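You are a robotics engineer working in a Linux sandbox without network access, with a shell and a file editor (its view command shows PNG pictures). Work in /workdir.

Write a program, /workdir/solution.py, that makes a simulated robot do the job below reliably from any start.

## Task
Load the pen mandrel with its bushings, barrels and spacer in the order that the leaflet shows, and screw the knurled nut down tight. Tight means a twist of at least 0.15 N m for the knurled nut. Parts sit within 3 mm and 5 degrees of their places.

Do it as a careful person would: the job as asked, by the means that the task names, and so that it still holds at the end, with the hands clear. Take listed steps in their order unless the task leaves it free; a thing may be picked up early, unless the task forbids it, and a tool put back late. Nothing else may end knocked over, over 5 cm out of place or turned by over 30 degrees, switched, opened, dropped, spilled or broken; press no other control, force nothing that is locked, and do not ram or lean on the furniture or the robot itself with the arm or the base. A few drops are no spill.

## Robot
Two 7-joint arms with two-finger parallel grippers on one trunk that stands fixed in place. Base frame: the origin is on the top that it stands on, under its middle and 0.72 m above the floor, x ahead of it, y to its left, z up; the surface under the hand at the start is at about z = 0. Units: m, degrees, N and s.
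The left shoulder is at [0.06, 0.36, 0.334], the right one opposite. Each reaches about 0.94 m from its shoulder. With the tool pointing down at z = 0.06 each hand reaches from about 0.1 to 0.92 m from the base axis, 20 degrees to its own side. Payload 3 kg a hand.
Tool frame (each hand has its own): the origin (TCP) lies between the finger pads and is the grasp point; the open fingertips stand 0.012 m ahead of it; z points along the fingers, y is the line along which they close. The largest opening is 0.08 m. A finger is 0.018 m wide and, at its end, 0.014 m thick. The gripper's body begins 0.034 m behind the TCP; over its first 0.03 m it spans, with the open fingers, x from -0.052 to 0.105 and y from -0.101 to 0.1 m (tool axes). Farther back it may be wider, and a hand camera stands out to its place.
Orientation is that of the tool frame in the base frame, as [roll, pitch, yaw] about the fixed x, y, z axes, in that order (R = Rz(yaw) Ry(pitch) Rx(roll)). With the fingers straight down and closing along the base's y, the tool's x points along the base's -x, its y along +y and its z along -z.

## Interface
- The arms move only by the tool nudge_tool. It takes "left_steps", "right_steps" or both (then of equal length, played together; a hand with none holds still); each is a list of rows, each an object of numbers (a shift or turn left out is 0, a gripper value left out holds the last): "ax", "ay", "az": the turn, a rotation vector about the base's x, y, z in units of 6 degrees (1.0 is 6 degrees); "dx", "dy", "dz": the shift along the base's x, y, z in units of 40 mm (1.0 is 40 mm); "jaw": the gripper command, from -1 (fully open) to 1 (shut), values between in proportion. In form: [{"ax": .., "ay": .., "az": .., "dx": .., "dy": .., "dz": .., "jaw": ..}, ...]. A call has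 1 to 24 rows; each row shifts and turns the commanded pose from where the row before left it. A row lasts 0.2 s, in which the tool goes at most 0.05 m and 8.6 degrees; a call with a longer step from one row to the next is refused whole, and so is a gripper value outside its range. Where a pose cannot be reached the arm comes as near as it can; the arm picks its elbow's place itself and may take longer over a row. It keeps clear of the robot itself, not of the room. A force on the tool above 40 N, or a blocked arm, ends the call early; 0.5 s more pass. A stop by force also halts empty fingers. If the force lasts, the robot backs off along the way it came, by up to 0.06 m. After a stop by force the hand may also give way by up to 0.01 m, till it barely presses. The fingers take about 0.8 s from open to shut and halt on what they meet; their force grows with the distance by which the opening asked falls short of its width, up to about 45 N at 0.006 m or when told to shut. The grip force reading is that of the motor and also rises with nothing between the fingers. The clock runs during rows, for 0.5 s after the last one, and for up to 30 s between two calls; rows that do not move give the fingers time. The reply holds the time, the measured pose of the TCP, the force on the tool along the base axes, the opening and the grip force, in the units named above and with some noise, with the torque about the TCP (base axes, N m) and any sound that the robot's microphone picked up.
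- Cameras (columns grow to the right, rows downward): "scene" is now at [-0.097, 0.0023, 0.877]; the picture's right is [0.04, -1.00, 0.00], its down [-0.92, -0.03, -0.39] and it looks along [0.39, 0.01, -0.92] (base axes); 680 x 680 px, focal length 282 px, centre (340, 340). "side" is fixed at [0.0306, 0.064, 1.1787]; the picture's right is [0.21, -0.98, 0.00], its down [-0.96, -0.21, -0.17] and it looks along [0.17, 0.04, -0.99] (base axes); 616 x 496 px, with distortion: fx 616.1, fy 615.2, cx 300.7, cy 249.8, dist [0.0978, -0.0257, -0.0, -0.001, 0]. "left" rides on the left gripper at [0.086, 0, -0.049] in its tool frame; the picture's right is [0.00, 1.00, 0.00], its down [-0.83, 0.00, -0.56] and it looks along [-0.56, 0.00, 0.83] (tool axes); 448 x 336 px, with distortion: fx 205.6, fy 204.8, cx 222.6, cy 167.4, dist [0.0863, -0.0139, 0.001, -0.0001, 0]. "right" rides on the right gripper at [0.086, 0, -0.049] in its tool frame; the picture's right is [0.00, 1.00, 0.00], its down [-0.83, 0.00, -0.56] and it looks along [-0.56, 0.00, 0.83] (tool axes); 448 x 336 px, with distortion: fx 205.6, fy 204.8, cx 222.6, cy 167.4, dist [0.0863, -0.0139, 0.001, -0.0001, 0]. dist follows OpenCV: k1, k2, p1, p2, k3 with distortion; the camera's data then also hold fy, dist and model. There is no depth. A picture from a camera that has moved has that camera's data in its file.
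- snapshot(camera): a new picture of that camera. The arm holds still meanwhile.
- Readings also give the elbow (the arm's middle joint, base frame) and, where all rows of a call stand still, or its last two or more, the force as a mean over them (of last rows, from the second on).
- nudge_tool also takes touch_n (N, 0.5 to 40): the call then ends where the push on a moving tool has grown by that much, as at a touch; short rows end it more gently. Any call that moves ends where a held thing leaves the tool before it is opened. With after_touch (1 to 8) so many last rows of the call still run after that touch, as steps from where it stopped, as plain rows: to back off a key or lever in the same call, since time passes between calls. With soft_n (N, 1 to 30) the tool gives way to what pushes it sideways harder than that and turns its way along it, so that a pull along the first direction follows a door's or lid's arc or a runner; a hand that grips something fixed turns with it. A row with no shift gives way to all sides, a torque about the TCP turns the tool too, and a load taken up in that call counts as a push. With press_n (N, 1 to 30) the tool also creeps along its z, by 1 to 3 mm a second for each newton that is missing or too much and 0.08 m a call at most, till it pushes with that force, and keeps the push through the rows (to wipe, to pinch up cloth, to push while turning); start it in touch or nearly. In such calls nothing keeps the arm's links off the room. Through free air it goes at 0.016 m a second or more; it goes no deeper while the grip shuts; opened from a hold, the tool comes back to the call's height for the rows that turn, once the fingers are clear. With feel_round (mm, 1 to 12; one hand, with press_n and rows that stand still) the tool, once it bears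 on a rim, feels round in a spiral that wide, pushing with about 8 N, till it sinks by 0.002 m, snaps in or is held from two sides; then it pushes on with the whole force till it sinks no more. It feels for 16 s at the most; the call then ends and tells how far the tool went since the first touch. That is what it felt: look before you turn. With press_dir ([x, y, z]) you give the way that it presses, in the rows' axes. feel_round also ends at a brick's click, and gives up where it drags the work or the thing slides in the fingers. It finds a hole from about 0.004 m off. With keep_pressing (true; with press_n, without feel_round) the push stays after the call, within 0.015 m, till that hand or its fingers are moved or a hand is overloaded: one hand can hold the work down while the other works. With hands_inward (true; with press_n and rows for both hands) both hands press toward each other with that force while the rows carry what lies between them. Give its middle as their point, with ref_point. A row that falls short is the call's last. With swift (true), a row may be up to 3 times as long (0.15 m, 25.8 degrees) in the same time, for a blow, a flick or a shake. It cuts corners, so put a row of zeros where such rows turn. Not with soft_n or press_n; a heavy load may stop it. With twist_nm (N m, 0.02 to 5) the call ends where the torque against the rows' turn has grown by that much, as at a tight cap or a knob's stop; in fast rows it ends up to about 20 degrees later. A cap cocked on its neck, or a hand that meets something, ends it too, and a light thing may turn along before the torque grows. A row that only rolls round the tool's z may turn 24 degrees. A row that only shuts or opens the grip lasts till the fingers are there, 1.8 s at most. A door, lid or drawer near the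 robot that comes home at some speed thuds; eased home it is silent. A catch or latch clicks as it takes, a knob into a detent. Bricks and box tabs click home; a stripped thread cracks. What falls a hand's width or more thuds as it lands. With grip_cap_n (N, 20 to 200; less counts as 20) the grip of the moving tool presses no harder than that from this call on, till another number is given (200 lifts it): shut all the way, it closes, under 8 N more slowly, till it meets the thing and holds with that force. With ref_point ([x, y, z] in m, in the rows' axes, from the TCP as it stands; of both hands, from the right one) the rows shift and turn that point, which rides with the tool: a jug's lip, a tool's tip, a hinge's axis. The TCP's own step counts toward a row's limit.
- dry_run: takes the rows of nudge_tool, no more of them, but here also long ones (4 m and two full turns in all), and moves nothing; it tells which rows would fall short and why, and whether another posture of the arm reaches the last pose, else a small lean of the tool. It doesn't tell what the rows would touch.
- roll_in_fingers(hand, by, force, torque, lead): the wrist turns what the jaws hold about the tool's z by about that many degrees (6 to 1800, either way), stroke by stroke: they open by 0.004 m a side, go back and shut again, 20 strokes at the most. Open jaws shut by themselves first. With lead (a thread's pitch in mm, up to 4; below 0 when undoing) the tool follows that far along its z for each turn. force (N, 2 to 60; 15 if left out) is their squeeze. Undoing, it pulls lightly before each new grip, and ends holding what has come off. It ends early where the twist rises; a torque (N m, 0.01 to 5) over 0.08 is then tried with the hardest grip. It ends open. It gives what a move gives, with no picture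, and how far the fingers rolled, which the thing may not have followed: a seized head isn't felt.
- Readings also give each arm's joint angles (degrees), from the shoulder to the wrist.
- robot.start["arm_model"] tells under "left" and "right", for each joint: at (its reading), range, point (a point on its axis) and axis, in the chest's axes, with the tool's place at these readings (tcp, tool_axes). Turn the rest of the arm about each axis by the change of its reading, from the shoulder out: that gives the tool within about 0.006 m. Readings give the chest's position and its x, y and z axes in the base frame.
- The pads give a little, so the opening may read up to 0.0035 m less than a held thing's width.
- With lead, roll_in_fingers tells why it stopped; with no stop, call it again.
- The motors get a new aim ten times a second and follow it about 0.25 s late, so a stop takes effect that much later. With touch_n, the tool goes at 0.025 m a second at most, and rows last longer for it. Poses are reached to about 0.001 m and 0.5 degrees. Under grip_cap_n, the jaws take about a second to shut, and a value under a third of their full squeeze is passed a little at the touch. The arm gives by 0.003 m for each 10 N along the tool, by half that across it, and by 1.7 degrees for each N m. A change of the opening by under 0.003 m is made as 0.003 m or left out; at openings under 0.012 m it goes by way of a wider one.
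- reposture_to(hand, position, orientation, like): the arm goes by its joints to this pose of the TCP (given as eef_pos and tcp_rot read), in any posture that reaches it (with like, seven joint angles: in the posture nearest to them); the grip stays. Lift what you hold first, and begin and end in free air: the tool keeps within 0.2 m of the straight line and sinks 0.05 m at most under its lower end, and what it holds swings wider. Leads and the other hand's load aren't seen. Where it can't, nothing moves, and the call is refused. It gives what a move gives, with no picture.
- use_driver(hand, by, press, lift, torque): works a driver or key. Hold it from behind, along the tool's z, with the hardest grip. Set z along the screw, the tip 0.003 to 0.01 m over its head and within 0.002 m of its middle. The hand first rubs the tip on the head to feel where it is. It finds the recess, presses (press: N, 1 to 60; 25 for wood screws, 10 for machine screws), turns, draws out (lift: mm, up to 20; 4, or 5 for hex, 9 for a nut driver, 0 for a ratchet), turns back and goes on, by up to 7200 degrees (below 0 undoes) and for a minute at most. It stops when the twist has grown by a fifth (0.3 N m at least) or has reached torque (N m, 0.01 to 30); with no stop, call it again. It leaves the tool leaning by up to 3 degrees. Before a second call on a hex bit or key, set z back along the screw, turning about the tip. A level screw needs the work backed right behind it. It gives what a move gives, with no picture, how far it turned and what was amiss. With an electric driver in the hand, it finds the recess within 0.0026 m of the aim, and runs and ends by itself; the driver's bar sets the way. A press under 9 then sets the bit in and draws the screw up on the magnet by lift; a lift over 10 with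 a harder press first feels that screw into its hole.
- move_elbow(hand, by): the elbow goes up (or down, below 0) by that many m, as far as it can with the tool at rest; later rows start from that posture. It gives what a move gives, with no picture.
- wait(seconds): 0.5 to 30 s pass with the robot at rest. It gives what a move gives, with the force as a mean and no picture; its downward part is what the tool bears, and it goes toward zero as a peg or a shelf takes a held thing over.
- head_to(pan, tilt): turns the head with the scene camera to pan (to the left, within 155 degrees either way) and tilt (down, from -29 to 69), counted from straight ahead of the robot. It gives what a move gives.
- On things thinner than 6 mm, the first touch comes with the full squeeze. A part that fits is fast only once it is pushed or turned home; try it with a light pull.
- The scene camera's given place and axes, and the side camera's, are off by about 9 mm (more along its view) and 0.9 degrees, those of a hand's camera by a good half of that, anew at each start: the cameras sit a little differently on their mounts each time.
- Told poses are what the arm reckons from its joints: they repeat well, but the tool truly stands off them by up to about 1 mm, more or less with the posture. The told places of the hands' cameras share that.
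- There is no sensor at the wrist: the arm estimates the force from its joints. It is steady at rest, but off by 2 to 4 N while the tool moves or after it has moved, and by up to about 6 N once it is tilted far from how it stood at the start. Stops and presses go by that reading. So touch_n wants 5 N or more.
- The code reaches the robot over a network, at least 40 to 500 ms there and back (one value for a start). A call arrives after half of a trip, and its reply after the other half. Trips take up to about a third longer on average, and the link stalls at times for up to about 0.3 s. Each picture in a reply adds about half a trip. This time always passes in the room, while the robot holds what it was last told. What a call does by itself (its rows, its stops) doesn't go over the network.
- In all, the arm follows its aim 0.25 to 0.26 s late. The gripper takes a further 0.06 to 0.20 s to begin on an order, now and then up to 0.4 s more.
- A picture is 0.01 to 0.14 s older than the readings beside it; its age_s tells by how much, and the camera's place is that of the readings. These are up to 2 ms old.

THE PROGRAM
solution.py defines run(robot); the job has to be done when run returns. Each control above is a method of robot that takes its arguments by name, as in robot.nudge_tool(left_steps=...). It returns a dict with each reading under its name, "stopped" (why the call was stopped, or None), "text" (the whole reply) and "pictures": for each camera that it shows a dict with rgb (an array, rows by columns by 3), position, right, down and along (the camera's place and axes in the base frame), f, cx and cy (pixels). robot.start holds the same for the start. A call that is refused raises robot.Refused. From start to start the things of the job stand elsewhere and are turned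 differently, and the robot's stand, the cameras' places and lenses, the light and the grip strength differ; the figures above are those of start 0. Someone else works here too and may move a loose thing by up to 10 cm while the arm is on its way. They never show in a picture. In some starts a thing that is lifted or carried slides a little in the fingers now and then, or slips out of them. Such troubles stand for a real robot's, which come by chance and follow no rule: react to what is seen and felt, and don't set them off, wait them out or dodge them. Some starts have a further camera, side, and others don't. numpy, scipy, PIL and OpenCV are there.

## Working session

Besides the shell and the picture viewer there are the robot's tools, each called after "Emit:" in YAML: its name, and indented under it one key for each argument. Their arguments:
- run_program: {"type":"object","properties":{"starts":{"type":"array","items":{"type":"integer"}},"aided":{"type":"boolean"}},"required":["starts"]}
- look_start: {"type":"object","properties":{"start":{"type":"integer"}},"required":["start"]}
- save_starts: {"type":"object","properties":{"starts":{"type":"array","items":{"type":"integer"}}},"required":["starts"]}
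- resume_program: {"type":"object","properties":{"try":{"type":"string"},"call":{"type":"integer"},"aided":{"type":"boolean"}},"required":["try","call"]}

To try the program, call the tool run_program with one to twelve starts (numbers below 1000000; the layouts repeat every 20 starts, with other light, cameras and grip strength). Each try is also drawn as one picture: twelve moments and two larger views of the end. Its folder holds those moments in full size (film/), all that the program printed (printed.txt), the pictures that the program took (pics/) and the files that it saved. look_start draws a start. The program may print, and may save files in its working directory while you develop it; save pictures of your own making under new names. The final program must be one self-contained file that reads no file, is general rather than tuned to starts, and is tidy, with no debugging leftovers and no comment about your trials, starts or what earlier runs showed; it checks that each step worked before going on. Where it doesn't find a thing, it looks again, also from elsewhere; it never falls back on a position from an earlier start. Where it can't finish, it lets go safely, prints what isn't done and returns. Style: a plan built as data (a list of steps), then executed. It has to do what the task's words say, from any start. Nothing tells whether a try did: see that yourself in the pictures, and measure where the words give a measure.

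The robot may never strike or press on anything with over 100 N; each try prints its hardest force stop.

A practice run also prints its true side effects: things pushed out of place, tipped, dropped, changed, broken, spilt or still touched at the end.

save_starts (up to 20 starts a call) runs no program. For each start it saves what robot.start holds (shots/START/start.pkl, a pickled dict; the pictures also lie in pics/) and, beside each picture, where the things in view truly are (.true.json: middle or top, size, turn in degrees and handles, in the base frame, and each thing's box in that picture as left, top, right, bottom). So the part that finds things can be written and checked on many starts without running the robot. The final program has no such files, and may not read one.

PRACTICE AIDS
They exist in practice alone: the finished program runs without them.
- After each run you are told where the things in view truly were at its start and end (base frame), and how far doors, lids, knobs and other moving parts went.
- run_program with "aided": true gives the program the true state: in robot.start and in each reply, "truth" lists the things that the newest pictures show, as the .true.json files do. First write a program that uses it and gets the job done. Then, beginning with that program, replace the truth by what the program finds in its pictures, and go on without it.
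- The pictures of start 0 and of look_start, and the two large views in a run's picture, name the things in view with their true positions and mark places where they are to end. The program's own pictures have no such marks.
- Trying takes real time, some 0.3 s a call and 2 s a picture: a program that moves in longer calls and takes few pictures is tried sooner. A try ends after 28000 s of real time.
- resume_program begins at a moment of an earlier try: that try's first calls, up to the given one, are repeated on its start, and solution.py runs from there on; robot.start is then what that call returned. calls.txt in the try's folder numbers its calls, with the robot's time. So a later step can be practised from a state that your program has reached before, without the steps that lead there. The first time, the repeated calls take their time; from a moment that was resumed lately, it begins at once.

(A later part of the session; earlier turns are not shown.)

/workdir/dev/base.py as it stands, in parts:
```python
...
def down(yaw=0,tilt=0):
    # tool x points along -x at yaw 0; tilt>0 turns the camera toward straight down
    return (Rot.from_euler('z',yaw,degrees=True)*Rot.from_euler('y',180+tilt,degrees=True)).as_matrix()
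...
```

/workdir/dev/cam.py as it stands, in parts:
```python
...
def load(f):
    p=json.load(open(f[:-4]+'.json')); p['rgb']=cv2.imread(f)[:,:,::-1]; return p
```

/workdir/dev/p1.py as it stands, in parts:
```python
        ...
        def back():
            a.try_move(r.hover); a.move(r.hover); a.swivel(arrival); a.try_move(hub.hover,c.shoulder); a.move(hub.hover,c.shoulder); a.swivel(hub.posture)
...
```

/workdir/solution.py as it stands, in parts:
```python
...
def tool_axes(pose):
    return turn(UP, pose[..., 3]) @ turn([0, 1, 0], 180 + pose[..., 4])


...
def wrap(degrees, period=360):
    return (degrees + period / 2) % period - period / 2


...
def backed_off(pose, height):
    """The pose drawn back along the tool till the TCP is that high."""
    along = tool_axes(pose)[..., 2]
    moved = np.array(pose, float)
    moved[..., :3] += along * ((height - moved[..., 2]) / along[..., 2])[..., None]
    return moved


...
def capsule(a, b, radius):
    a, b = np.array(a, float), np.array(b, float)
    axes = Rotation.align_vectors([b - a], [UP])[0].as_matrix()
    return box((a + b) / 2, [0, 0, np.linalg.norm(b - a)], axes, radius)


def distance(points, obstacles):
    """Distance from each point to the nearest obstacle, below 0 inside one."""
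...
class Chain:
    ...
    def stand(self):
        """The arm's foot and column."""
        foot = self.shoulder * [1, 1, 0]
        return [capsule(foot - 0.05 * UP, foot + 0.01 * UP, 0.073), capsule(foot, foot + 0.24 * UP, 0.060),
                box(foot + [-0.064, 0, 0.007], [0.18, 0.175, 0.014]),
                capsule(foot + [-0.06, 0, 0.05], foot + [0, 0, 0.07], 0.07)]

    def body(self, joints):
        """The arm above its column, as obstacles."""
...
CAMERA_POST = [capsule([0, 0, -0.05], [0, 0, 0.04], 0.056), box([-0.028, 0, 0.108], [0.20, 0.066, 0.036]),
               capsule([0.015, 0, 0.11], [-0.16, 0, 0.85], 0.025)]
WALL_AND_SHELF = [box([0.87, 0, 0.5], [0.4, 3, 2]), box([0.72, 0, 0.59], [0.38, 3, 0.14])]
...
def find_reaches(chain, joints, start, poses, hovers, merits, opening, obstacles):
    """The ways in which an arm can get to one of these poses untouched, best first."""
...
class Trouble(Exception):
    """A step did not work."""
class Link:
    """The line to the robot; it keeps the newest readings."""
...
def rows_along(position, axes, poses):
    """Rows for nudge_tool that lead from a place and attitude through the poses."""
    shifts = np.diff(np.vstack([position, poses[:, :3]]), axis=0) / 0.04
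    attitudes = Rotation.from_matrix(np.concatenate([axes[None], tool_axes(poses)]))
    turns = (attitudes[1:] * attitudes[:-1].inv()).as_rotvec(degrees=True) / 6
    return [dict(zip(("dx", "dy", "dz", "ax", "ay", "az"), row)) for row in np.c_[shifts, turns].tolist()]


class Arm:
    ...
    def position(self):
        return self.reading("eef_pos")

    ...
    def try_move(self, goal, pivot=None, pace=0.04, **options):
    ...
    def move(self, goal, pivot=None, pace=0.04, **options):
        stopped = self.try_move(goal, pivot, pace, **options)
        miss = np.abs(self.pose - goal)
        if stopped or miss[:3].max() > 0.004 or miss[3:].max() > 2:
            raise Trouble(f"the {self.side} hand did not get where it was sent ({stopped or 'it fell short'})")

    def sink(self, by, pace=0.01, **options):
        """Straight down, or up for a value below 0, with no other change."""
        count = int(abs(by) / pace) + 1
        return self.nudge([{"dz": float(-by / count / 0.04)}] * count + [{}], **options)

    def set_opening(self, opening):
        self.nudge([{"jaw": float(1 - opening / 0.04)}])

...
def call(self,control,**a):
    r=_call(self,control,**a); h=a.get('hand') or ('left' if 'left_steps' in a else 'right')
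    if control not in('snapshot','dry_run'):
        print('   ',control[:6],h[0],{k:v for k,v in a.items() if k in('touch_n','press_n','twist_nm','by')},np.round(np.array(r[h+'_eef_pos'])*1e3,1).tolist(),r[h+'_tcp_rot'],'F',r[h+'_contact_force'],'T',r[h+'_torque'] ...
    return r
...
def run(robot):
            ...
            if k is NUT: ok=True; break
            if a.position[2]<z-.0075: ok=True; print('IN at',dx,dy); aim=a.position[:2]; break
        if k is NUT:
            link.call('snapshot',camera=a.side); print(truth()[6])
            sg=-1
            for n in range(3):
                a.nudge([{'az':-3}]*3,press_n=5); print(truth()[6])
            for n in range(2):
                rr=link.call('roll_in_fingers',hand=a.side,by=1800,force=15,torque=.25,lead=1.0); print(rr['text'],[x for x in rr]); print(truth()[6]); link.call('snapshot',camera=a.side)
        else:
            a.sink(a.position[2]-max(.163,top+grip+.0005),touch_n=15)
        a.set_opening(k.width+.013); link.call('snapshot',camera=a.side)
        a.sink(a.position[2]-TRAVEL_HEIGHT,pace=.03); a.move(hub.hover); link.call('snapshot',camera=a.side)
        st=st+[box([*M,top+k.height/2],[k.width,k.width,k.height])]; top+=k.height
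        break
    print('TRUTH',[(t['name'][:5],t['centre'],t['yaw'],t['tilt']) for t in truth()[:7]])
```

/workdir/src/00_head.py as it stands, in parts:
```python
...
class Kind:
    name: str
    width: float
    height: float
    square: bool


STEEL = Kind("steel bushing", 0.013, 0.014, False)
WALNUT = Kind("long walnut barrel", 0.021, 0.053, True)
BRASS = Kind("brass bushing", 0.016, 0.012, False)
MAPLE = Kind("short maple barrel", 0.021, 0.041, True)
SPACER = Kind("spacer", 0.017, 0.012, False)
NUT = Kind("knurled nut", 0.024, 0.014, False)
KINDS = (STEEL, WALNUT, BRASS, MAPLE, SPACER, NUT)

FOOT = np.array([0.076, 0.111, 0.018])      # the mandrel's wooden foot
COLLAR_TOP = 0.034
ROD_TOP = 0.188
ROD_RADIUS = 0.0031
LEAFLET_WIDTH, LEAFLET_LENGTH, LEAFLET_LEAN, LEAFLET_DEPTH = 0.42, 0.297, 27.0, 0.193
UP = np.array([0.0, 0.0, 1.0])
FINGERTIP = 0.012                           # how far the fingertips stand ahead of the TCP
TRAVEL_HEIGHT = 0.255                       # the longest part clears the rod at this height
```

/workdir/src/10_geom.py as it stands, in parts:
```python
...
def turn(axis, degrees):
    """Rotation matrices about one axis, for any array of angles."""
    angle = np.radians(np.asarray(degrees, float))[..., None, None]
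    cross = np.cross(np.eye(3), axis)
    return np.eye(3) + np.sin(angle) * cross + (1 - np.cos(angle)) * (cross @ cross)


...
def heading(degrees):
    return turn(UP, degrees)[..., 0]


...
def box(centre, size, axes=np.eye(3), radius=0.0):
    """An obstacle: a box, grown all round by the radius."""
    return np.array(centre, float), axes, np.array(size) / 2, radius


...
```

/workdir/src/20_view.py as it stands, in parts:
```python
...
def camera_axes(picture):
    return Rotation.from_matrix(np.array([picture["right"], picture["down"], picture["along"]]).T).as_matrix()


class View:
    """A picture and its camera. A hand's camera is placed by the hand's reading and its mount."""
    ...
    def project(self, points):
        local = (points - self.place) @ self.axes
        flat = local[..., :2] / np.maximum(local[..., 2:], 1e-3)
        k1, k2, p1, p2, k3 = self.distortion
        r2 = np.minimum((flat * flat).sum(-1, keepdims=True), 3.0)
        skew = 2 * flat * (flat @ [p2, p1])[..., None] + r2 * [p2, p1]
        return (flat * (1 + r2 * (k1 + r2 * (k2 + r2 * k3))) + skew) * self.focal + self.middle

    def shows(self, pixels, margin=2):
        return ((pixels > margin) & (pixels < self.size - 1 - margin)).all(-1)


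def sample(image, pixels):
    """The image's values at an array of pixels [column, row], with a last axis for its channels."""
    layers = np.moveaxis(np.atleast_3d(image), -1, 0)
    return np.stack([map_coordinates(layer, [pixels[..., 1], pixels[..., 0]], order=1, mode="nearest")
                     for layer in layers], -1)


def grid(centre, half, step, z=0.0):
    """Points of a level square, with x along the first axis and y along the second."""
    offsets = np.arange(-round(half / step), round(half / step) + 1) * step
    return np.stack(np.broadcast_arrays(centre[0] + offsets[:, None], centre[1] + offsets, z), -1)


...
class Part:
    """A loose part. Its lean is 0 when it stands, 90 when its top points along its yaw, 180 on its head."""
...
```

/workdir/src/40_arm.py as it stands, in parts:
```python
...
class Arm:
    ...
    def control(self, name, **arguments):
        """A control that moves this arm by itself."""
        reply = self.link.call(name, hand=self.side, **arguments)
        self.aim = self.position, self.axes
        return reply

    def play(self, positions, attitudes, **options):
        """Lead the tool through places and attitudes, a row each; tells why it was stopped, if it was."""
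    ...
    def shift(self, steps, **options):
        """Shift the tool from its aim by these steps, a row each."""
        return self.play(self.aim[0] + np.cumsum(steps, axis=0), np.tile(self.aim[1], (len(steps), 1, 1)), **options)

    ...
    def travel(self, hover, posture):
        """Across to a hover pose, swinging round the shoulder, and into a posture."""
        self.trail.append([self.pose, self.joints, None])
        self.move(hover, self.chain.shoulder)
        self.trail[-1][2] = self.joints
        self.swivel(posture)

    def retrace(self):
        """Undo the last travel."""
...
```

View /workdir/dev/m0.png

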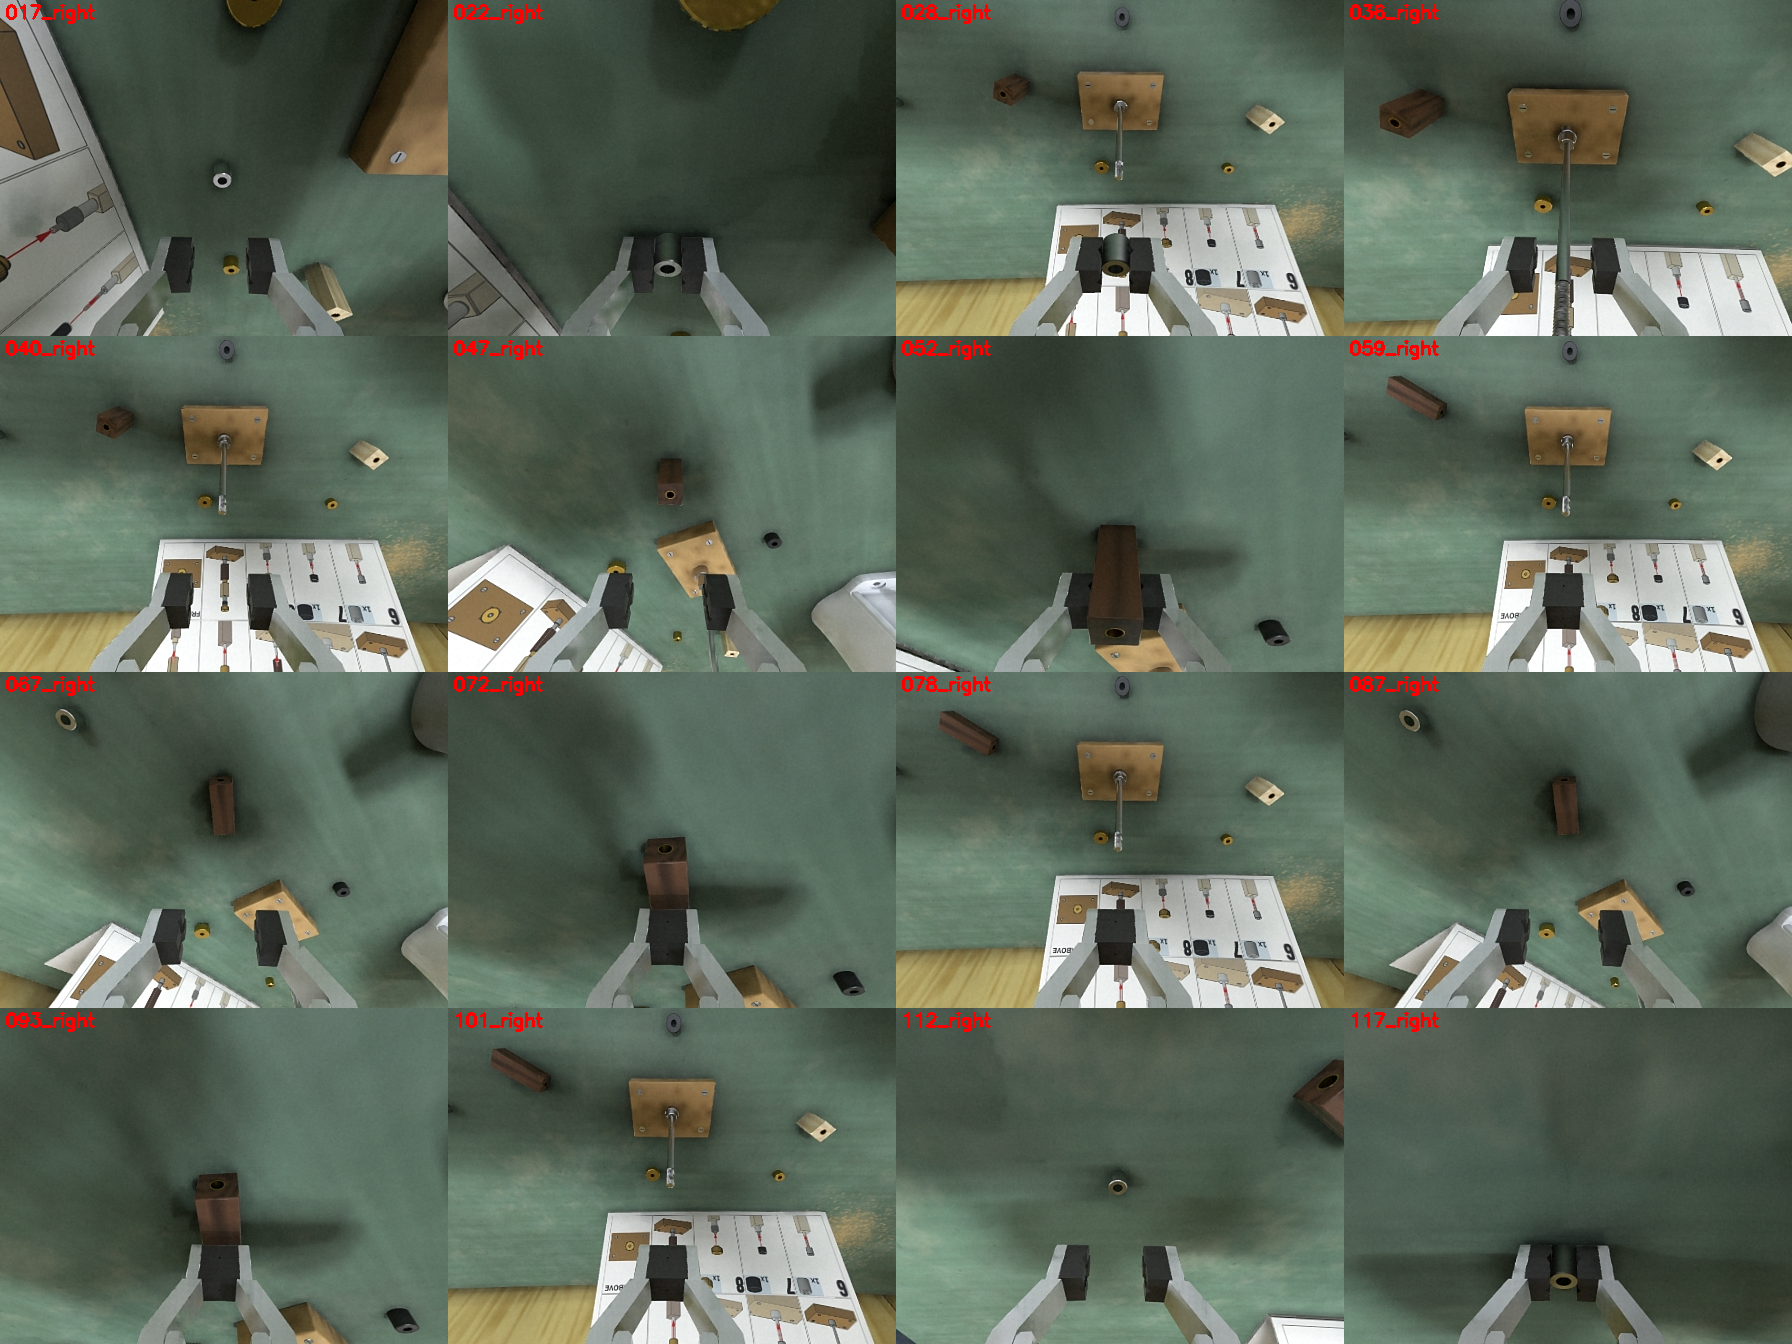

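```bash
cd /workdir; cat > src/25_scene.py <<'E'


def search(score, start, steps, counts, rounds=3):
    """The best-scoring values on a grid round the start, then on ever finer grids round the best."""
    best, steps = np.array(start, float), np.array(steps, float)
    for _ in range(rounds):
        axes = [value + step * np.arange(-count, count + 1) for value, step, count in zip(best, steps, counts)]
        trials = np.stack(np.meshgrid(*axes), -1).reshape(-1, len(best))
        scores = np.concatenate([score(batch) for batch in np.array_split(trials, 1 + len(trials) // 2000)])
        best, steps, counts = trials[scores.argmax()], steps / 2.5, np.minimum(counts, 2)
    return best, scores.max()


def frame(width, length, inset, count=12):
    """Points round a rectangle about the origin, that far inside its edges."""
    along = np.linspace(-0.45, 0.45, count)
    return np.concatenate([np.c_[0 * along + side * (width / 2 - inset), along * length] for side in (1, -1)]
                          + [np.c_[along * width, 0 * along + side * (length / 2 - inset)] for side in (1, -1)])


def standing_out(view, image, inside, outside):
    """How much higher the image is at the inside points than at the outside ones."""
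    inner, outer = view.project(inside), view.project(outside)
    step = (sample(image, inner) - sample(image, outer))[..., 0]
    return np.mean(step * view.shows(inner) * view.shows(outer), -1)


def placed(points, places):
    """Points of a thing's own frame in the base frame, for each place [x, y, yaw] of the thing."""
    return points @ np.swapaxes(turn(UP, places[..., 2]), -1, -2) + places[..., None, :] * [1, 1, 0]


def find_foot(view):
    """The rough place [x, y, yaw] of the mandrel's foot, a wooden slab on the green bench."""
    logs = np.log(view.rgb + 8)
    redness = logs[..., 0] - logs[..., 1]
    bench = np.median(sample(redness, view.project(grid([0.27, 0], 0.18, 0.01))))
    wood = cv2.GaussianBlur(np.clip((redness - bench) / 0.4, 0, 1), (0, 0), 1)
    rings = [np.pad(frame(*FOOT[:2], inset, 6), ((0, 0), (0, 1)), constant_values=FOOT[2]) for inset in (0.012, -0.014)]
    place, score = search(lambda places: standing_out(view, wood, *[placed(ring, places) for ring in rings]),
                          [0.27, 0, 0], [0.01, 0.01, 15], [22, 45, 6], 4)
    return place if score > 0.5 else None


def find_leaflet(views, start=(0.47, 0.0, 0.0), steps=(0.012, 0.015, 4), counts=(10, 32, 7)):
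    """The place [x, y, yaw] of the lower edge of the leaflet, a white card that leans back."""
    slope = turn([0, 1, 0], LEAFLET_LEAN)
    rings = [(frame(LEAFLET_LENGTH, LEAFLET_WIDTH, inset) + [LEAFLET_LENGTH / 2, 0]) @ slope.T[[2, 1]]
             for inset in (0.006, -0.006)]
    whites = [cv2.GaussianBlur(np.log(cv2.morphologyEx(view.rgb.min(2), cv2.MORPH_CLOSE, np.ones((5, 5))) + 8), (0, 0), 1)
              for view in views]
    place, score = search(lambda places: sum(standing_out(view, white, *[placed(ring, places) for ring in rings])
                                             for view, white in zip(views, whites)), start, steps, counts)
    return place if score > 0.25 else None


def leaflet_obstacle(place):
    axes = turn(UP, place[2]) @ turn([0, 1, 0], LEAFLET_LEAN)
    return box(place * [1, 1, 0] + axes @ [0.06, 0, LEAFLET_LENGTH / 2], [0.12, LEAFLET_WIDTH, LEAFLET_LENGTH], axes, 0.004)
E
cat > dev/t2.py <<'E'
import pickle,json,time,sys
exec(''.join(open(f'src/{f}.py').read() for f in('00_head','10_geom','20_view','25_scene')))
np.set_printoptions(precision=3,suppress=True,linewidth=170)
for s in range(40):
    d=pickle.load(open(f'shots/{s}/start.pkl','rb')); T=json.load(open(f'shots/{s}/pics/000_scene.true.json'))['things']
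    M=np.array({4:[.2,.1],5:[.2,.1],1:[.2,0],3:[.2,0],14:[.2,0],15:[.2,-.05]}.get(s%20,[.25,.15]))
    v=View(d['pictures']['scene']); t=time.time(); f=find_foot(v); t1=time.time(); l=find_leaflet([v]); t2=time.time()
    L=[x for x in T if 'leaflet' in x['name']]
    e=None
    if L and l is not None:
        L=L[0]; edge=np.r_[L['centre'][:2],0]-heading(L['yaw']+90)*.0965; e=np.r_[(l[:2]-edge[:2]-(f[:2]-M))*1e3,l[2]-L['yaw']-90].round(1)
    print(s,np.r_[(f[:2]-M)*1e3,f[2]].round(1),l,e,'%.1f %.1f'%(t1-t,t2-t1))
E
python dev/t2.py
```

```text
0 [-22.4  11.    1. ] [ 0.477  0.073 -3.36 ] None 0.3 0.2
1 [ -8.2 -12.4   0. ] [ 0.47  -0.127  0.8  ] [ 3.7 -2.9  1.8] 0.3 0.2
2 [-10.6   7.    0. ] [0.465 0.079 4.8  ] [ 4.1 -2.6  0.8] 0.3 0.2
3 [ 5.4 -2.4  0. ] [ 0.451  0.107 11.36 ] [ 7.6 -0.8  0.4] 0.3 0.2
4 [ 4. -1.  0.] [0.453 0.165 7.04 ] [7.2 1.  1. ] 0.3 0.2
5 [-21.    3.7  -1. ] [0.42  0.223 5.6  ] [ 7.   1.  -0.4] 0.3 0.2
6 [-3.4 -0.6 -1.4] [ 0.457  0.137 12.96 ] [ 7.6  5.  -2. ] 0.3 0.2
7 [13.4 10.6  0. ] [0.479 0.246 2.4  ] None 0.3 0.2
8 [ 4. -9.  0.] [0.468 0.047 3.36 ] [ 6.3  1.2 -0.6] 0.3 0.2
9 [ 3.  20.6 -1.9] [ 0.482  0.223 -4.32 ] [ 7.1 -5.5  0.7] 0.3 0.2
10 [-13.4 -15.4   0. ] [0.443 0.24  4.   ] [16.9 -0.3  2. ] 0.3 0.2
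11 [-1.6 -8.4  0. ] [ 0.468  0.165 -0.64 ] [ 6.2  0.4 -0.6] 0.3 0.2
12 [-5.  10.6  0. ] [ 0.499  0.281 -7.04 ] [ 6.8 -2.7  1. ] 0.2 0.2
13 [-4.6 14.6 -1. ] [ 0.513  0.099 -4.8  ] [ 3.2 -0.7 -1.8] 0.2 0.2
14 [-4.6  6.6  0. ] [ 0.458  0.086 -1.44 ] [ 7.1 -0.9 -0.4] 0.2 0.2
15 [ 5.4  0.  -1.4] [ 0.463 -0.024  1.76 ] [5.9 0.7 0.8] 0.2 0.2
16 [-16.  14.   0.] [ 0.472  0.176 -4.8  ] [ 6.2  1.7 -0.8] 0.2 0.2
17 [ 9.4  7.  -1. ] [ 0.518  0.049 -5.92 ] [ 4.6 -3.4  0.1] 0.2 0.2
18 [ -6.6 -11.6   0. ] [ 0.485  0.013 10.24 ] [2.6 1.  0.2] 0.2 0.2
19 [-18.2  10.6  -1. ] [ 0.477  0.152 -2.24 ] [ 7.9 -2.6 -0.2] 0.2 0.2
20 [ 4. 14.  0.] [ 0.512  0.071 -3.68 ] None 0.2 0.2
21 [-9.  -3.4  0. ] [ 0.472 -0.114  0.8  ] [6.4 0.7 1.8] 0.2 0.2
22 [ 40.6 -11.6   0. ] [0.554 0.077 4.96 ] [41.6 14.7  1. ] 0.2 0.2
23 [ 5.  -1.8  0. ] [ 0.451  0.107 13.12 ] [ 8.  -1.4  2.1] 0.2 0.2
24 [12.4  8.4 -1. ] [0.463 0.171 5.44 ] [ 8.9 -2.3 -0.6] 0.2 0.2
25 [22.4 21.   0. ] [0.466 0.24  7.36 ] [9.7 1.1 1.4] 0.2 0.2
26 [ 5.7 15.4  1. ] [ 0.465  0.15  14.4  ] [ 6.7  1.6 -0.6] 0.2 0.2
27 [ -4.6 -11.    0. ] [0.455 0.225 2.4  ] [5.2 2.3 0.4] 0.2 0.2
28 [-14.6  -1.6   0. ] [0.446 0.054 4.   ] [2.9 0.3 0. ] 0.3 0.2
29 [-4.6 -1.   0. ] [ 0.473  0.201 -4.48 ] [ 6.1 -5.5  0.5] 0.3 0.3
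30 [-10.6  13.4   1. ] [0.443 0.266 2.56 ] [13.7 -2.6  0.6] 0.3 0.2
31 [-28.4  -4.    0. ] [ 0.446  0.171 -0.96 ] [10.9  2.  -1. ] 0.3 0.2
32 [ 5.4 12.4  0. ] [ 0.511  0.283 -8.   ] None 0.3 0.2
33 [ 4.6 11.6  0. ] [ 0.527  0.096 -2.56 ] [ 7.8 -0.7  0.4] 0.3 0.2
34 [-9.4 -1.6 -1. ] [ 0.449  0.075 -2.4  ] [ 2.7 -4.1 -1.4] 0.3 0.2
35 [-3.4 -4.6 -1.4] [ 0.453 -0.03   0.96 ] [ 5.  -0.7 -0. ] 0.3 0.2
36 [ 3. -1. -1.] [ 0.493  0.156 -3.84 ] [ 7.8 -3.8  0.2] 0.2 0.2
37 [-16.   -0.6  -1. ] [ 0.494  0.045 -7.04 ] [ 6.   0.6 -1. ] 0.3 0.3
38 [-19.    2.2   0. ] [ 0.475  0.022 10.24 ] [ 5.4 -3.9  0.2] 0.3 0.2
39 [11.  -5.4 -1. ] [ 0.506  0.135 -3.04 ] [ 7.5 -4.  -1. ] 0.3 0.2
```

```bash
cd /workdir; cat > src/50_job.py <<'E'


# ------------------------------------------------------------------------------------------
# The job
# ------------------------------------------------------------------------------------------

def lowest_tcp(tilt):
    """The height of the TCP at which the fingertips just clear the bench."""
    return FINGERTIP * np.cos(np.radians(tilt)) + 0.009 * np.abs(np.sin(np.radians(tilt))) + 0.0015


@dataclass
class Grasps:
    """Ways to take a part: the hand's poses, and the tilt at which each would put it down again."""
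    poses: np.ndarray
    merits: np.ndarray
    put_tilts: np.ndarray
    opening: float


def straight_grasps(part):
    """Grasps from straight above on a standing part, the only kind that goes on to the rod."""
    kind = part.kind
    yaws = part.yaw + np.arange(-450, 451, 90) if kind.square else np.arange(-360, 360, 10.0)
    height = max(kind.height - kind.grip_depth, lowest_tcp(0))
    poses = np.array([[*part.centre[:2], height, yaw, 0] for yaw in yaws])
    return Grasps(poses, 0 * yaws, 0 * yaws, kind.width + 0.013)


def any_grasps(part):
    """Grasps at any tilt; on a fallen part, those that can stand it up again are preferred."""
    kind, lying = part.kind, 0 < part.lean < 180
    if lying or kind.square:
        faces, skews = part.yaw + np.arange(-540, 541, 180 if lying else 90), (0, -12, 12, -24, 24)
    else:
        faces, skews = np.arange(-360, 360, 10.0), (0,)
    face, skew, tilt, aside = [values.ravel() for values in np.meshgrid(faces, skews, np.arange(-40, 61, 10.0), (0, -0.004, 0.004))]
    lean = part.lean * (np.cos(np.radians(face - part.yaw)) if lying else 1)
    period = 360 if kind is NUT else 180
    lowest_put = -40 if kind.square else -30
    choices = np.stack([tilt - lean + turns * period for turns in (-1, 0, 1)])
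    askew = np.abs(choices - np.clip(choices, lowest_put, 50))
    upright, askew = np.take_along_axis(choices, askew.argmin(0)[None], 0)[0], askew.min(0)
    put = np.clip(upright, lowest_put, 50)
    stands = askew <= 11
    useful = stands | ((part.lean == 180) & (np.abs(put - tilt) >= 80))
    top = part.axes[:, 2] * (np.sign(lean * (tilt - put)) if lying else np.ones_like(tilt))[:, None]
    places = part.centre + top * (kind.height / 2 - 0.006 if kind.square and not lying else 0.010 * kind.square)
    places = places + heading(face) * aside[:, None]
    places[:, 2] = np.maximum(places[:, 2], lowest_tcp(tilt))
    merits = -0.1 * np.abs(tilt) - 0.3 * np.abs(skew) - 1500 * np.abs(aside) - 35 * ~useful
    width = kind.width * (1.32 if kind.square else 1)
    return Grasps(np.c_[places, face + skew, tilt], merits, np.where(useful, put, tilt), width + 0.012)


class Job:
    def __init__(self, robot):
        self.link = Link(robot)
        self.arms = [Arm(self.link, "left"), Arm(self.link, "right")]
        self.loader = None      # the arm that works at the rod
        self.at_rod = None      # its reach to the rod
        self.foot = None        # [x, y, yaw] of the mandrel
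        self.leaflet = None     # [x, y, yaw] of the leaflet's lower edge
        self.parts = []         # the loose parts
        self.loaded = []        # the kinds on the rod, from below
        self.held = None        # the part in the fingers, as it stood, and the tool's place and axes then

    # -- getting about ---------------------------------------------------------------------

    @property
    def rod(self):
        return self.foot * [1, 1, 0]

    @property
    def seat(self):
        return COLLAR_TOP + sum(kind.height for kind in self.loaded)

    def other(self, arm):
        return self.arms[arm is self.arms[0]]

    def mandrel(self, loaded):
        """The foot, the rod and the parts on it, as obstacles."""
        axes, seat = turn(UP, self.foot[2]), COLLAR_TOP
        shapes = [box(self.rod + FOOT[2] / 2 * UP, FOOT, axes), capsule(self.rod, self.rod + (COLLAR_TOP - 0.008) * UP, 0.008),
                  capsule(self.rod, self.rod + (ROD_TOP - 0.003) * UP, 0.004)]
        for kind in loaded:
            shapes.append(box(self.rod + (seat + kind.height / 2) * UP, [kind.width, kind.width, kind.height], axes))
            seat += kind.height
        return shapes

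    def room(self, arm):
        """What this arm must keep clear of, but for the mandrel and the parts."""
        other = self.other(arm)
        return (CAMERA_POST + WALL_AND_SHELF + arm.chain.stand() + other.chain.stand()
                + other.chain.body(other.parked) + [leaflet_obstacle(self.leaflet)])

    def obstacles(self, arm, but=None):
        return self.room(arm) + self.mandrel(self.loaded) + [part.obstacle for part in self.parts if part is not but]

    def plan(self, arm, poses, merits, opening, obstacles):
        """The best reach of an arm from where it is to one of these poses, or None."""
        outward = poses[:, :2] - arm.chain.shoulder[:2]
        twist = np.abs(poses[:, 3] - np.degrees(np.arctan2(outward[:, 1], outward[:, 0])))
        usable = np.flatnonzero(twist < 205)
        poses, hovers = poses[usable], backed_off(poses[usable], np.maximum(poses[usable, 2], TRAVEL_HEIGHT))
        reaches = find_reaches(arm.chain, arm.joints, arm.pose, poses, hovers, (merits - 0.01 * twist)[usable], opening, obstacles)
        if not reaches:
            return None
        reaches[0].choice = usable[reaches[0].choice]
        return reaches[0]

    def go(self, arm, reach):
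        """Bring an arm to a reach's hover pose, with the other arm out of the way."""
        self.park(self.other(arm))
        arm.travel(reach.hover, reach.posture)

    def go_back(self, arm, hover, posture):
        """Bring an arm to a pose and posture that it has had before."""
        self.park(self.other(arm)) if hover is not arm.parking else None
        while arm.trail and not self.plan(arm, hover[None], 0, arm.opening, self.obstacles(arm)):
            arm.retrace()
        arm.travel(hover, posture)

    def park(self, arm):
        if arm.trail:
            self.go_back(arm, arm.parking, arm.parked)
            arm.trail.clear()

    def look_at(self, arm, point, yaws, tilts, merits=0.0):
        """A view of a point on the bench from one of these attitudes, or None if the arm cannot give one."""
        poses = np.array([[*point[:2], 0, yaw, tilt] for yaw in yaws for tilt in tilts], float)
        camera, along = tool_axes(poses) @ arm.camera_place, tool_axes(poses) @ arm.camera_axes[:, 2]
        poses[:, :3] += along * ((TRAVEL_HEIGHT + camera[:, 2:]) / along[:, 2:]) - camera
        reach = self.plan(arm, poses, merits - 0.1 * np.abs(poses[:, 4] - tilts[0]), 0.08, self.obstacles(arm))
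        if reach is None:
            return None
        self.go(arm, reach)
        return arm.look()

    # -- finding things --------------------------------------------------------------------

    def park_both(self):
        for arm in self.arms:
            arm.travel(arm.parking, arm.parked)
            arm.trail.clear()

    def find_mandrel(self):
        for pan, tilt in ((0, 65), (20, 60), (-20, 60)):
            self.link.call("head_to", pan=pan, tilt=tilt)
            view = View(self.link.call("snapshot", camera="scene")["pictures"]["scene"])
            self.foot, self.leaflet = find_foot(view), find_leaflet([view])
            if self.foot is not None and self.leaflet is not None:
                self.loader = max(self.arms, key=lambda arm: -abs(np.linalg.norm((self.rod - arm.chain.shoulder)[:2]) - 0.48))
                return
        raise Trouble("the mandrel or the leaflet is not to be seen")

    def calibrate(self):
        """See the foot from several sides with each hand; this gives the cameras' mounts and the rod's place."""
        for arm in (self.other(self.loader), self.loader):
            outward = self.rod - arm.chain.shoulder
            facing = np.degrees(np.arctan2(outward[1], outward[0]))
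            views = []
            for side, opening in ((-110, 0.08), (-20, 0.05), (70, 0.03), (160, 0.05)):
                yaws = facing + side + np.arange(-30, 31, 10)
                poses = np.array([[*(self.rod + heading(facing) * out)[:2], TRAVEL_HEIGHT, yaw, tilt]
                                  for out in (0, 0.04, 0.08) for yaw in yaws for tilt in (0, 10)])
                merits = -100 * np.linalg.norm(poses[:, :2] - self.rod[:2], axis=1) - 0.1 * np.abs(poses[:, 3] - facing - side) - 0.2 * poses[:, 4]
                reach = self.plan(arm, poses, merits, 0.08, self.obstacles(arm))
                if reach:
                    self.go(arm, reach)
                    arm.set_opening(opening)
                    views.append(arm.look())
            self.fit_mount(arm, views)
            views += self.scan(arm)
        quarters = self.foot[2] + np.arange(-180, 181, 90)
        poses = np.array([[*self.rod[:2], LOWEST_AT_ROD, yaw, 0] for yaw in quarters])
        self.at_rod = self.plan(self.loader, poses, -0.04 * np.abs(quarters - facing), 0.04, self.room(self.loader))
        if self.at_rod is None:
            raise Trouble("no arm reaches the rod")
        self.survey()

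    def scan(self, arm):
        arm.set_opening(0.08)
        side = np.sign(arm.chain.shoulder[1])
        views = []
        for point in ((0.15, 0.0), (0.35, 0.0), (0.35, 0.25 * side), (0.18, 0.20 * side)):
            views.append(self.look_at(arm, np.array(point), np.arange(-240, 241, 30), (30, 20, 10, 0)))
        return [view for view in views if view]

    # -- handling parts --------------------------------------------------------------------

    def pick(self, arm, part, reach, opening):
        """Take a part, looking at it on the way down."""
        self.go(arm, reach)
        arm.set_opening(opening)
        pose, views = reach.pose.copy(), [arm.look()]
        guard = dict(touch_n=12) if reach.clearance < 0.012 else {}
        for gap in (0.09, 0.035):
            self.check_still_there(arm, part, views)
            arm.move(backed_off(pose, max(pose[2], part.centre[2] * 2) + gap), **guard)
            views.append(arm.look())
            seen = refit(part, views[1:], self)
            if seen is None or np.linalg.norm(seen.centre - part.centre) > 0.008:
                self.parts.remove(part)
                raise Trouble(f"the {part.kind.name} is not where it was")
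            pose[:2] += (seen.centre - part.centre)[:2]
            pose[3] += wrap(seen.yaw - part.yaw, 90) if part.kind.square or part.lean == 90 else 0
            part.centre, part.yaw = seen.centre, seen.yaw
        arm.move(pose, pace=0.01, touch_n=12)
        arm.set_opening(0)
        self.parts.remove(part)
        if abs(arm.opening - part.kind.width + 0.001) > 0.003:
            arm.set_opening(opening)
            raise Trouble(f"what the fingers shut on is not the {part.kind.name}")
        self.held = Hold(arm, part)
        arm.move(backed_off(pose, TRAVEL_HEIGHT), pace=0.025)

    def check_still_there(self, arm, part, views):
        pass

    def free_spots(self, arm):
        """Places on the bench with much room round them, where the loading hand works easily; the best first."""
        spots = grid([0.28, self.rod[1] / 2], 0.3, 0.02).reshape(-1, 3)
        tall = self.room(self.loader) + self.mandrel(self.loaded)
        gap = np.min([distance(spots + height * UP, tall) for height in (0.02, 0.06, 0.11, 0.2)], axis=0)
        gap = np.minimum(gap, distance(spots + 0.01 * UP, [part.obstacle for part in self.parts]) + 0.04)
        merit = np.minimum(gap, 0.14)
        for worker in {arm, self.loader}:
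            reach = np.linalg.norm((spots - worker.chain.shoulder)[:, :2], axis=1)
            merit -= np.maximum(np.abs(reach - 0.46) - 0.08, 0) + 0.02 * np.abs(reach - 0.46)
        chosen = []
        while len(chosen) < 6:
            chosen.append(spots[merit.argmax()])
            merit[np.linalg.norm(spots - chosen[-1], axis=1) < 0.05] = -np.inf
        return chosen

    def put_down(self, arm, tilt):
        """Put what the hand holds on a free spot, with the tool at this tilt."""
        hold = self.held
        poses, merits = [], []
        for rank, spot in enumerate(self.free_spots(arm)):
            for yaw in np.arange(-330, 331, 15.0):
                pose = np.array([*spot, yaw, tilt])
                centre, axes = tool_axes(pose) @ hold.centre, tool_axes(pose) @ hold.axes
                pose[:2] -= centre[:2]
                pose[2] = max(hold.kind.underside(axes[:, 2]) - centre[2] + 0.0005, lowest_tcp(tilt) - 0.0005)
                poses.append(pose)
                merits.append(-3.0 * rank)
        opening = hold.kind.width + 0.013
        reach = self.plan(arm, np.array(poses), np.array(merits), opening, self.obstacles(arm))
        if reach is None:
            raise Trouble(f"there is no free spot for the {hold.kind.name}")
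        self.go(arm, reach)
        arm.move(backed_off(reach.pose, reach.pose[2] + 0.015), pace=0.03)
        arm.try_move(reach.pose, pace=0.005, touch_n=8)
        self.let_go(arm)
        expected = hold.part(arm)
        arm.move(backed_off(reach.pose, reach.pose[2] + 0.06), pace=0.02)
        views = [arm.look()]
        arm.move(reach.hover)
        views.append(arm.look())
        self.update(views, expected)

    def let_go(self, arm):
        arm.set_opening(self.held.kind.width + 0.013)
        self.held = None

    def move_aside(self, part):
        """Put a part upright where the loading hand can take it from above."""
        grasps = any_grasps(part)
        for _ in range(2):
            options = [(self.plan(arm, grasps.poses, grasps.merits, grasps.opening, self.obstacles(arm, part)), arm) for arm in self.arms]
            options = [(reach.merit + 3 * (arm is self.loader), reach, arm) for reach, arm in options if reach]
            if options:
                _, reach, arm = max(options, key=lambda option: option[0])
                self.pick(arm, part, reach, grasps.opening)
                self.put_down(arm, grasps.put_tilts[reach.choice])
                return
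            for arm in self.arms:
                self.park(arm)
        raise Trouble(f"neither hand reaches the {part.kind.name}")

    def straight_reach(self, part, loaded=None):
        if part.lean:
            return None
        grasps = straight_grasps(part)
        return self.plan(self.loader, grasps.poses, grasps.merits, grasps.opening, self.obstacles(self.loader, part))

    def fetch(self, kind):
        """Bring a part of this kind over the rod, upright in the loading hand."""
        for _ in range(4):
            parts = [part for part in self.parts if part.kind is kind]
            if not parts:
                raise Trouble(f"no {kind.name} is to be seen")
            options = [(self.straight_reach(part), part) for part in parts]
            reach, part = max(options, key=lambda option: option[0].merit if option[0] else -np.inf)
            if reach and reach.clearance > 0.007:
                self.pick(self.loader, part, reach, kind.width + 0.013)
                self.go_back(self.loader, self.at_rod.hover, self.at_rod.posture)
                return
            self.move_aside(part)
        raise Trouble(f"the {kind.name} could not be brought within reach")

    def aim_at_rod(self, target):
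        """Bring the held part's lower end just over the rod's top, always from above, which takes up the joints' play."""
        arm = self.loader
        for _ in range(4):
            miss = (target - self.held.tip(arm)) * [1, 1, 0]
            drop = self.held.tip(arm)[2] - (ROD_TOP + 0.004)
            if np.linalg.norm(miss) < 0.0003 and abs(drop) < 0.0015:
                break
            lift = max(0.010 - drop, 0.0)
            stopped = arm.shift([lift * UP, miss] + [-(lift + drop) / 4 * UP] * 4)
            if stopped:
                raise Trouble(stopped)

    def thread_on(self):
        """Feel the held part on to the rod."""
        arm = self.loader
        for offset in PECKS:
            self.aim_at_rod(self.rod + arm.axes[:, :2] @ offset)
            arm.sink(0.010, pace=0.002, touch_n=10)
            if self.held.tip(arm)[2] < ROD_TOP - 0.004:
                return
        raise Trouble(f"the {self.held.kind.name} does not go on to the rod")

    def load(self, kind):
        arm = self.loader
        self.fetch(kind)
        arm.look()
        self.thread_on()
        to_seat = self.held.tip(arm)[2] - self.seat
        arm.sink(min(to_seat + 0.002, arm.position[2] - LOWEST_AT_ROD), pace=0.005, touch_n=12)
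        print("   seat gap", self.held.tip(arm)[2] - self.seat)
        self.let_go(arm)
        self.loaded.append(kind)
        arm.look()
        arm.sink(arm.position[2] - 0.21, pace=0.02)
        arm.look()
        arm.move(self.at_rod.hover)
        arm.look()

    def screw_down(self, kind):
        arm = self.loader
        self.fetch(kind)
        arm.look()
        self.aim_at_rod(self.rod)
        arm.sink(0.010, pace=0.002, touch_n=8)
        arm.look()
        for n in range(3):
            self.link.call("nudge_tool", **{f"{arm.side}_steps": [{"az": -2}] * 4}, press_n=5)
            arm.look()
        for n in range(2):
            arm.control("roll_in_fingers", by=1800, force=15, torque=0.25, lead=1.0)
            arm.look()
        self.let_go(arm)
        arm.sink(-0.06)
        arm.look()


PECKS = [(0, 0)] + [(radius * np.cos(angle), radius * np.sin(angle)) for radius, count in ((0.0012, 6), (0.0024, 12))
                    for angle in np.arange(count) * 2 * np.pi / count]
LOWEST_AT_ROD = 0.160


class Hold:
    """A part as it sits in the fingers, in the tool frame."""

    def __init__(self, arm, part):
        self.kind = part.kind
        self.centre = (part.centre - arm.position) @ arm.axes * [1, 0, 1]
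        self.axes = arm.axes.T @ part.axes

    def tip(self, arm):
        """The middle of the part's lower end."""
        return arm.position + arm.axes @ (self.centre - self.axes[:, 2] * self.kind.height / 2)

    def part(self, arm):
        return Part(self.kind, arm.position + arm.axes @ self.centre)


PLAN = [
    ("park the arms", Job.park_both),
    ("find the mandrel and the leaflet", Job.find_mandrel),
    ("calibrate the hands' cameras", Job.calibrate),
    *[(f"load the {kind.name}", Job.load, kind) for kind in (STEEL, WALNUT, BRASS, MAPLE, STEEL, SPACER)],
    ("screw the nut down", Job.screw_down, NUT),
]


def run(robot):
    job = Job(robot)
    for title, action, *arguments in PLAN:
        print("STEP", title)
        for attempt in range(3):
            try:
                action(job, *arguments)
                break
            except Trouble as trouble:
                print("TROUBLE", trouble)
                job.recover()
        else:
            print("not done:", title)
            return
E
python - <<'E'
s=open('/workdir/src/00_head.py').read()
a=s.index('    square: bool'); b=s.index('KINDS =')
s=s[:a]+'''    square: bool
    grip_depth: float = 0.0     # how far under its top the TCP is when it is loaded

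    def underside(self, bore):
        """How far the part reaches below its centre when its bore points this way."""
        return (self.height * abs(bore[2]) + self.width * np.hypot(*bore[:2])) / 2


STEEL = Kind("steel bushing", 0.013, 0.014, False)
WALNUT = Kind("long walnut barrel", 0.021, 0.053, True, 0.002)
BRASS = Kind("brass bushing", 0.016, 0.012, False)
MAPLE = Kind("short maple barrel", 0.021, 0.041, True, 0.002)
SPACER = Kind("spacer", 0.017, 0.012, False)
NUT = Kind("knurled nut", 0.024, 0.014, False)
'''+s[b:]
open('/workdir/src/00_head.py','w').write(s)
E
cat > dev/log.py <<'E'


# ---- development wrapper -------------------------------------------------------------------
import time, pickle, sys, os
np.set_printoptions(precision=4,suppress=True,linewidth=200)
DEV=dict(views=[],n=0,t0=time.time())
def _things(r):
    t=r.get('truth') or []
    return t['things'] if isinstance(t,dict) else t
def _short(r):
    return ' | '.join(l for l in r['text'].split('\n') if not l.startswith(('left','right','chest','head','clock','truth')))[:500]
_call=Link.call
def call(self,control,**a):
    r=_call(self,control,**a); h=a.get('hand') or ('left' if 'left_steps' in a else 'right'); DEV['n']+=1; DEV['last']=r
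    if control not in('snapshot','dry_run'):
        f=sys._getframe(1); who=[]
        while f and len(who)<9: who.append(f.f_code.co_name); f=f.f_back
        who=[w for w in who if w in Job.__dict__][:1]
        print('  %3d'%DEV['n'],control[:4],h[0],*who,*['%s=%s'%(k,v) for k,v in a.items() if k in('touch_n','press_n','twist_nm','by')],np.round(np.array(r[h+'_eef_pos'])*1e3,1).tolist(),r[h+'_tcp_rot'],'F',r[h+'_contact_force'],'Tz',r[h+'_torque'][2],'w',r[h+'_gripper_width'],'t',r['clock'],_short(r))
    return r
Link.call=call
_look=Arm.look
def look(self):
    v=_look(self); v.truth=_things(DEV['last']); f=sys._getframe(1); job=DEV['job']
    pic=DEV['last']['pictures'][self.side]
    DEV['views'].append(dict(n=DEV['n'],who=f.f_code.co_name,side=self.side,pic={k:x for k,x in pic.items() if k!='rgb'},png=cv2.imencode('.png',pic['rgb'])[1],tcp=v.tcp,opening=v.opening,camera_place=self.camera_place,camera_axes=self.camera_axes,mount=self.mount.copy(),truth=v.truth,
        held=job.held and job.held.kind.name,loaded=[k.name for k in job.loaded],joints={a.side:a.joints for a in job.arms},foot=job.foot,leaflet=job.leaflet))
    if job.held and v.truth:
        t=[x for x in v.truth if job.held.kind.name in x['name'] and np.linalg.norm(np.array(x['centre'])-v.tcp)<.05]
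        if t: print('      HELD',t[0]['centre'],t[0]['yaw'],t[0]['tilt'],'off model mm',np.round((np.array(t[0]['centre'])-v.tcp)@v.tool*1e3-job.held.centre*1e3,1))
    return v
Arm.look=look
_init=Job.__init__
def init(self,robot): _init(self,robot); DEV['job']=self
Job.__init__=init
_plan=Job.plan
def plan(self,arm,poses,*a,**k):
    t=time.time(); r=_plan(self,arm,poses,*a,**k)
    print('      plan',arm.side,sys._getframe(1).f_code.co_name,len(poses),r and (r.pose.round(3).tolist(),'gap %.0f merit %.0f'%(r.clearance*1e3,r.merit)),'%.1fs'%(time.time()-t)); return r
Job.plan=plan
_run=run
def run(robot):
    DEV.update(views=[],n=0,t0=time.time())
    try: _run(robot)
    finally:
        pickle.dump(dict(views=DEV['views'],start={k:v for k,v in robot.start.items() if k not in('pictures',)}),open('views.pkl','wb')); print('real s',int(time.time()-DEV['t0']))
E
cat > dev/aid.py <<'E'


# ---- truth in place of vision ----------------------------------------------------------------
def _parts(things):
    out=[]
    for t in things:
        k=[k for k in KINDS if k.name in t['name']]
        if k and t['centre'][2]<.035: out.append(Part(k[0],np.array(t['centre']),t['yaw']+90*(t['tilt']>45),90.*round(t['tilt']/90)))
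    return out
def _merge(job,things):
    for p in _parts(things):
        if not any(q.kind is p.kind and np.linalg.norm(q.centre-p.centre)<.006 for q in job.parts):
            if p.kind is not STEEL: job.parts=[q for q in job.parts if q.kind is not p.kind]
            job.parts.append(p)
    print('      parts',[(p.kind.name[:5],p.centre.tolist(),p.yaw,p.lean) for p in job.parts])
def refit(part,views,job):
    c=[p for p in _parts(views[-1].truth) if p.kind is part.kind and np.linalg.norm(p.centre-part.centre)<.015]
    return c[0] if c else None
def fit_mount(self,arm,views):
    c=np.array([[.2,.1],[.2,0],[.2,-.05],[.25,.15]]); self.foot=np.r_[c[np.linalg.norm(c-self.foot[:2],axis=1).argmin()],0]
    L=[t for v in views for t in v.truth if 'leaflet' in t['name']]
    if L: self.leaflet=np.r_[np.array(L[0]['centre'][:2])-heading(L[0]['yaw']+90)[:2]*.0965,L[0]['yaw']+90]
def survey(self): _merge(self,[t for v in DEV['views'] for t in v['truth']])
def update(self,views,expected): _merge(self,views[-1].truth+views[0].truth)
def recover(self):
    self.link.call('wait',seconds=2)
    for arm in self.arms:
        if self.held and arm.trail and arm.opening<.004: self.held=None
        if arm.position[2]<.25: arm.try_move(backed_off(arm.pose,TRAVEL_HEIGHT))
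    if self.held: self.put_down(self.loader if self.loader.trail else self.other(self.loader),0)
    self.parts=[]; _merge(self,[t for arm in self.arms for v in self.scan(arm) for t in v.truth])
Job.fit_mount,Job.survey,Job.update,Job.recover=fit_mount,survey,update,recover
E
cat > dev/mk.sh <<'E'
#!/bin/bash
cd /workdir; cat src/*.py "$@" > solution.py && python -c "import solution" && python -m pyflakes solution.py 2>/dev/null | head
E
chmod +x dev/mk.sh; dev/mk.sh dev/log.py dev/aid.py
```

```text
(no output)
```

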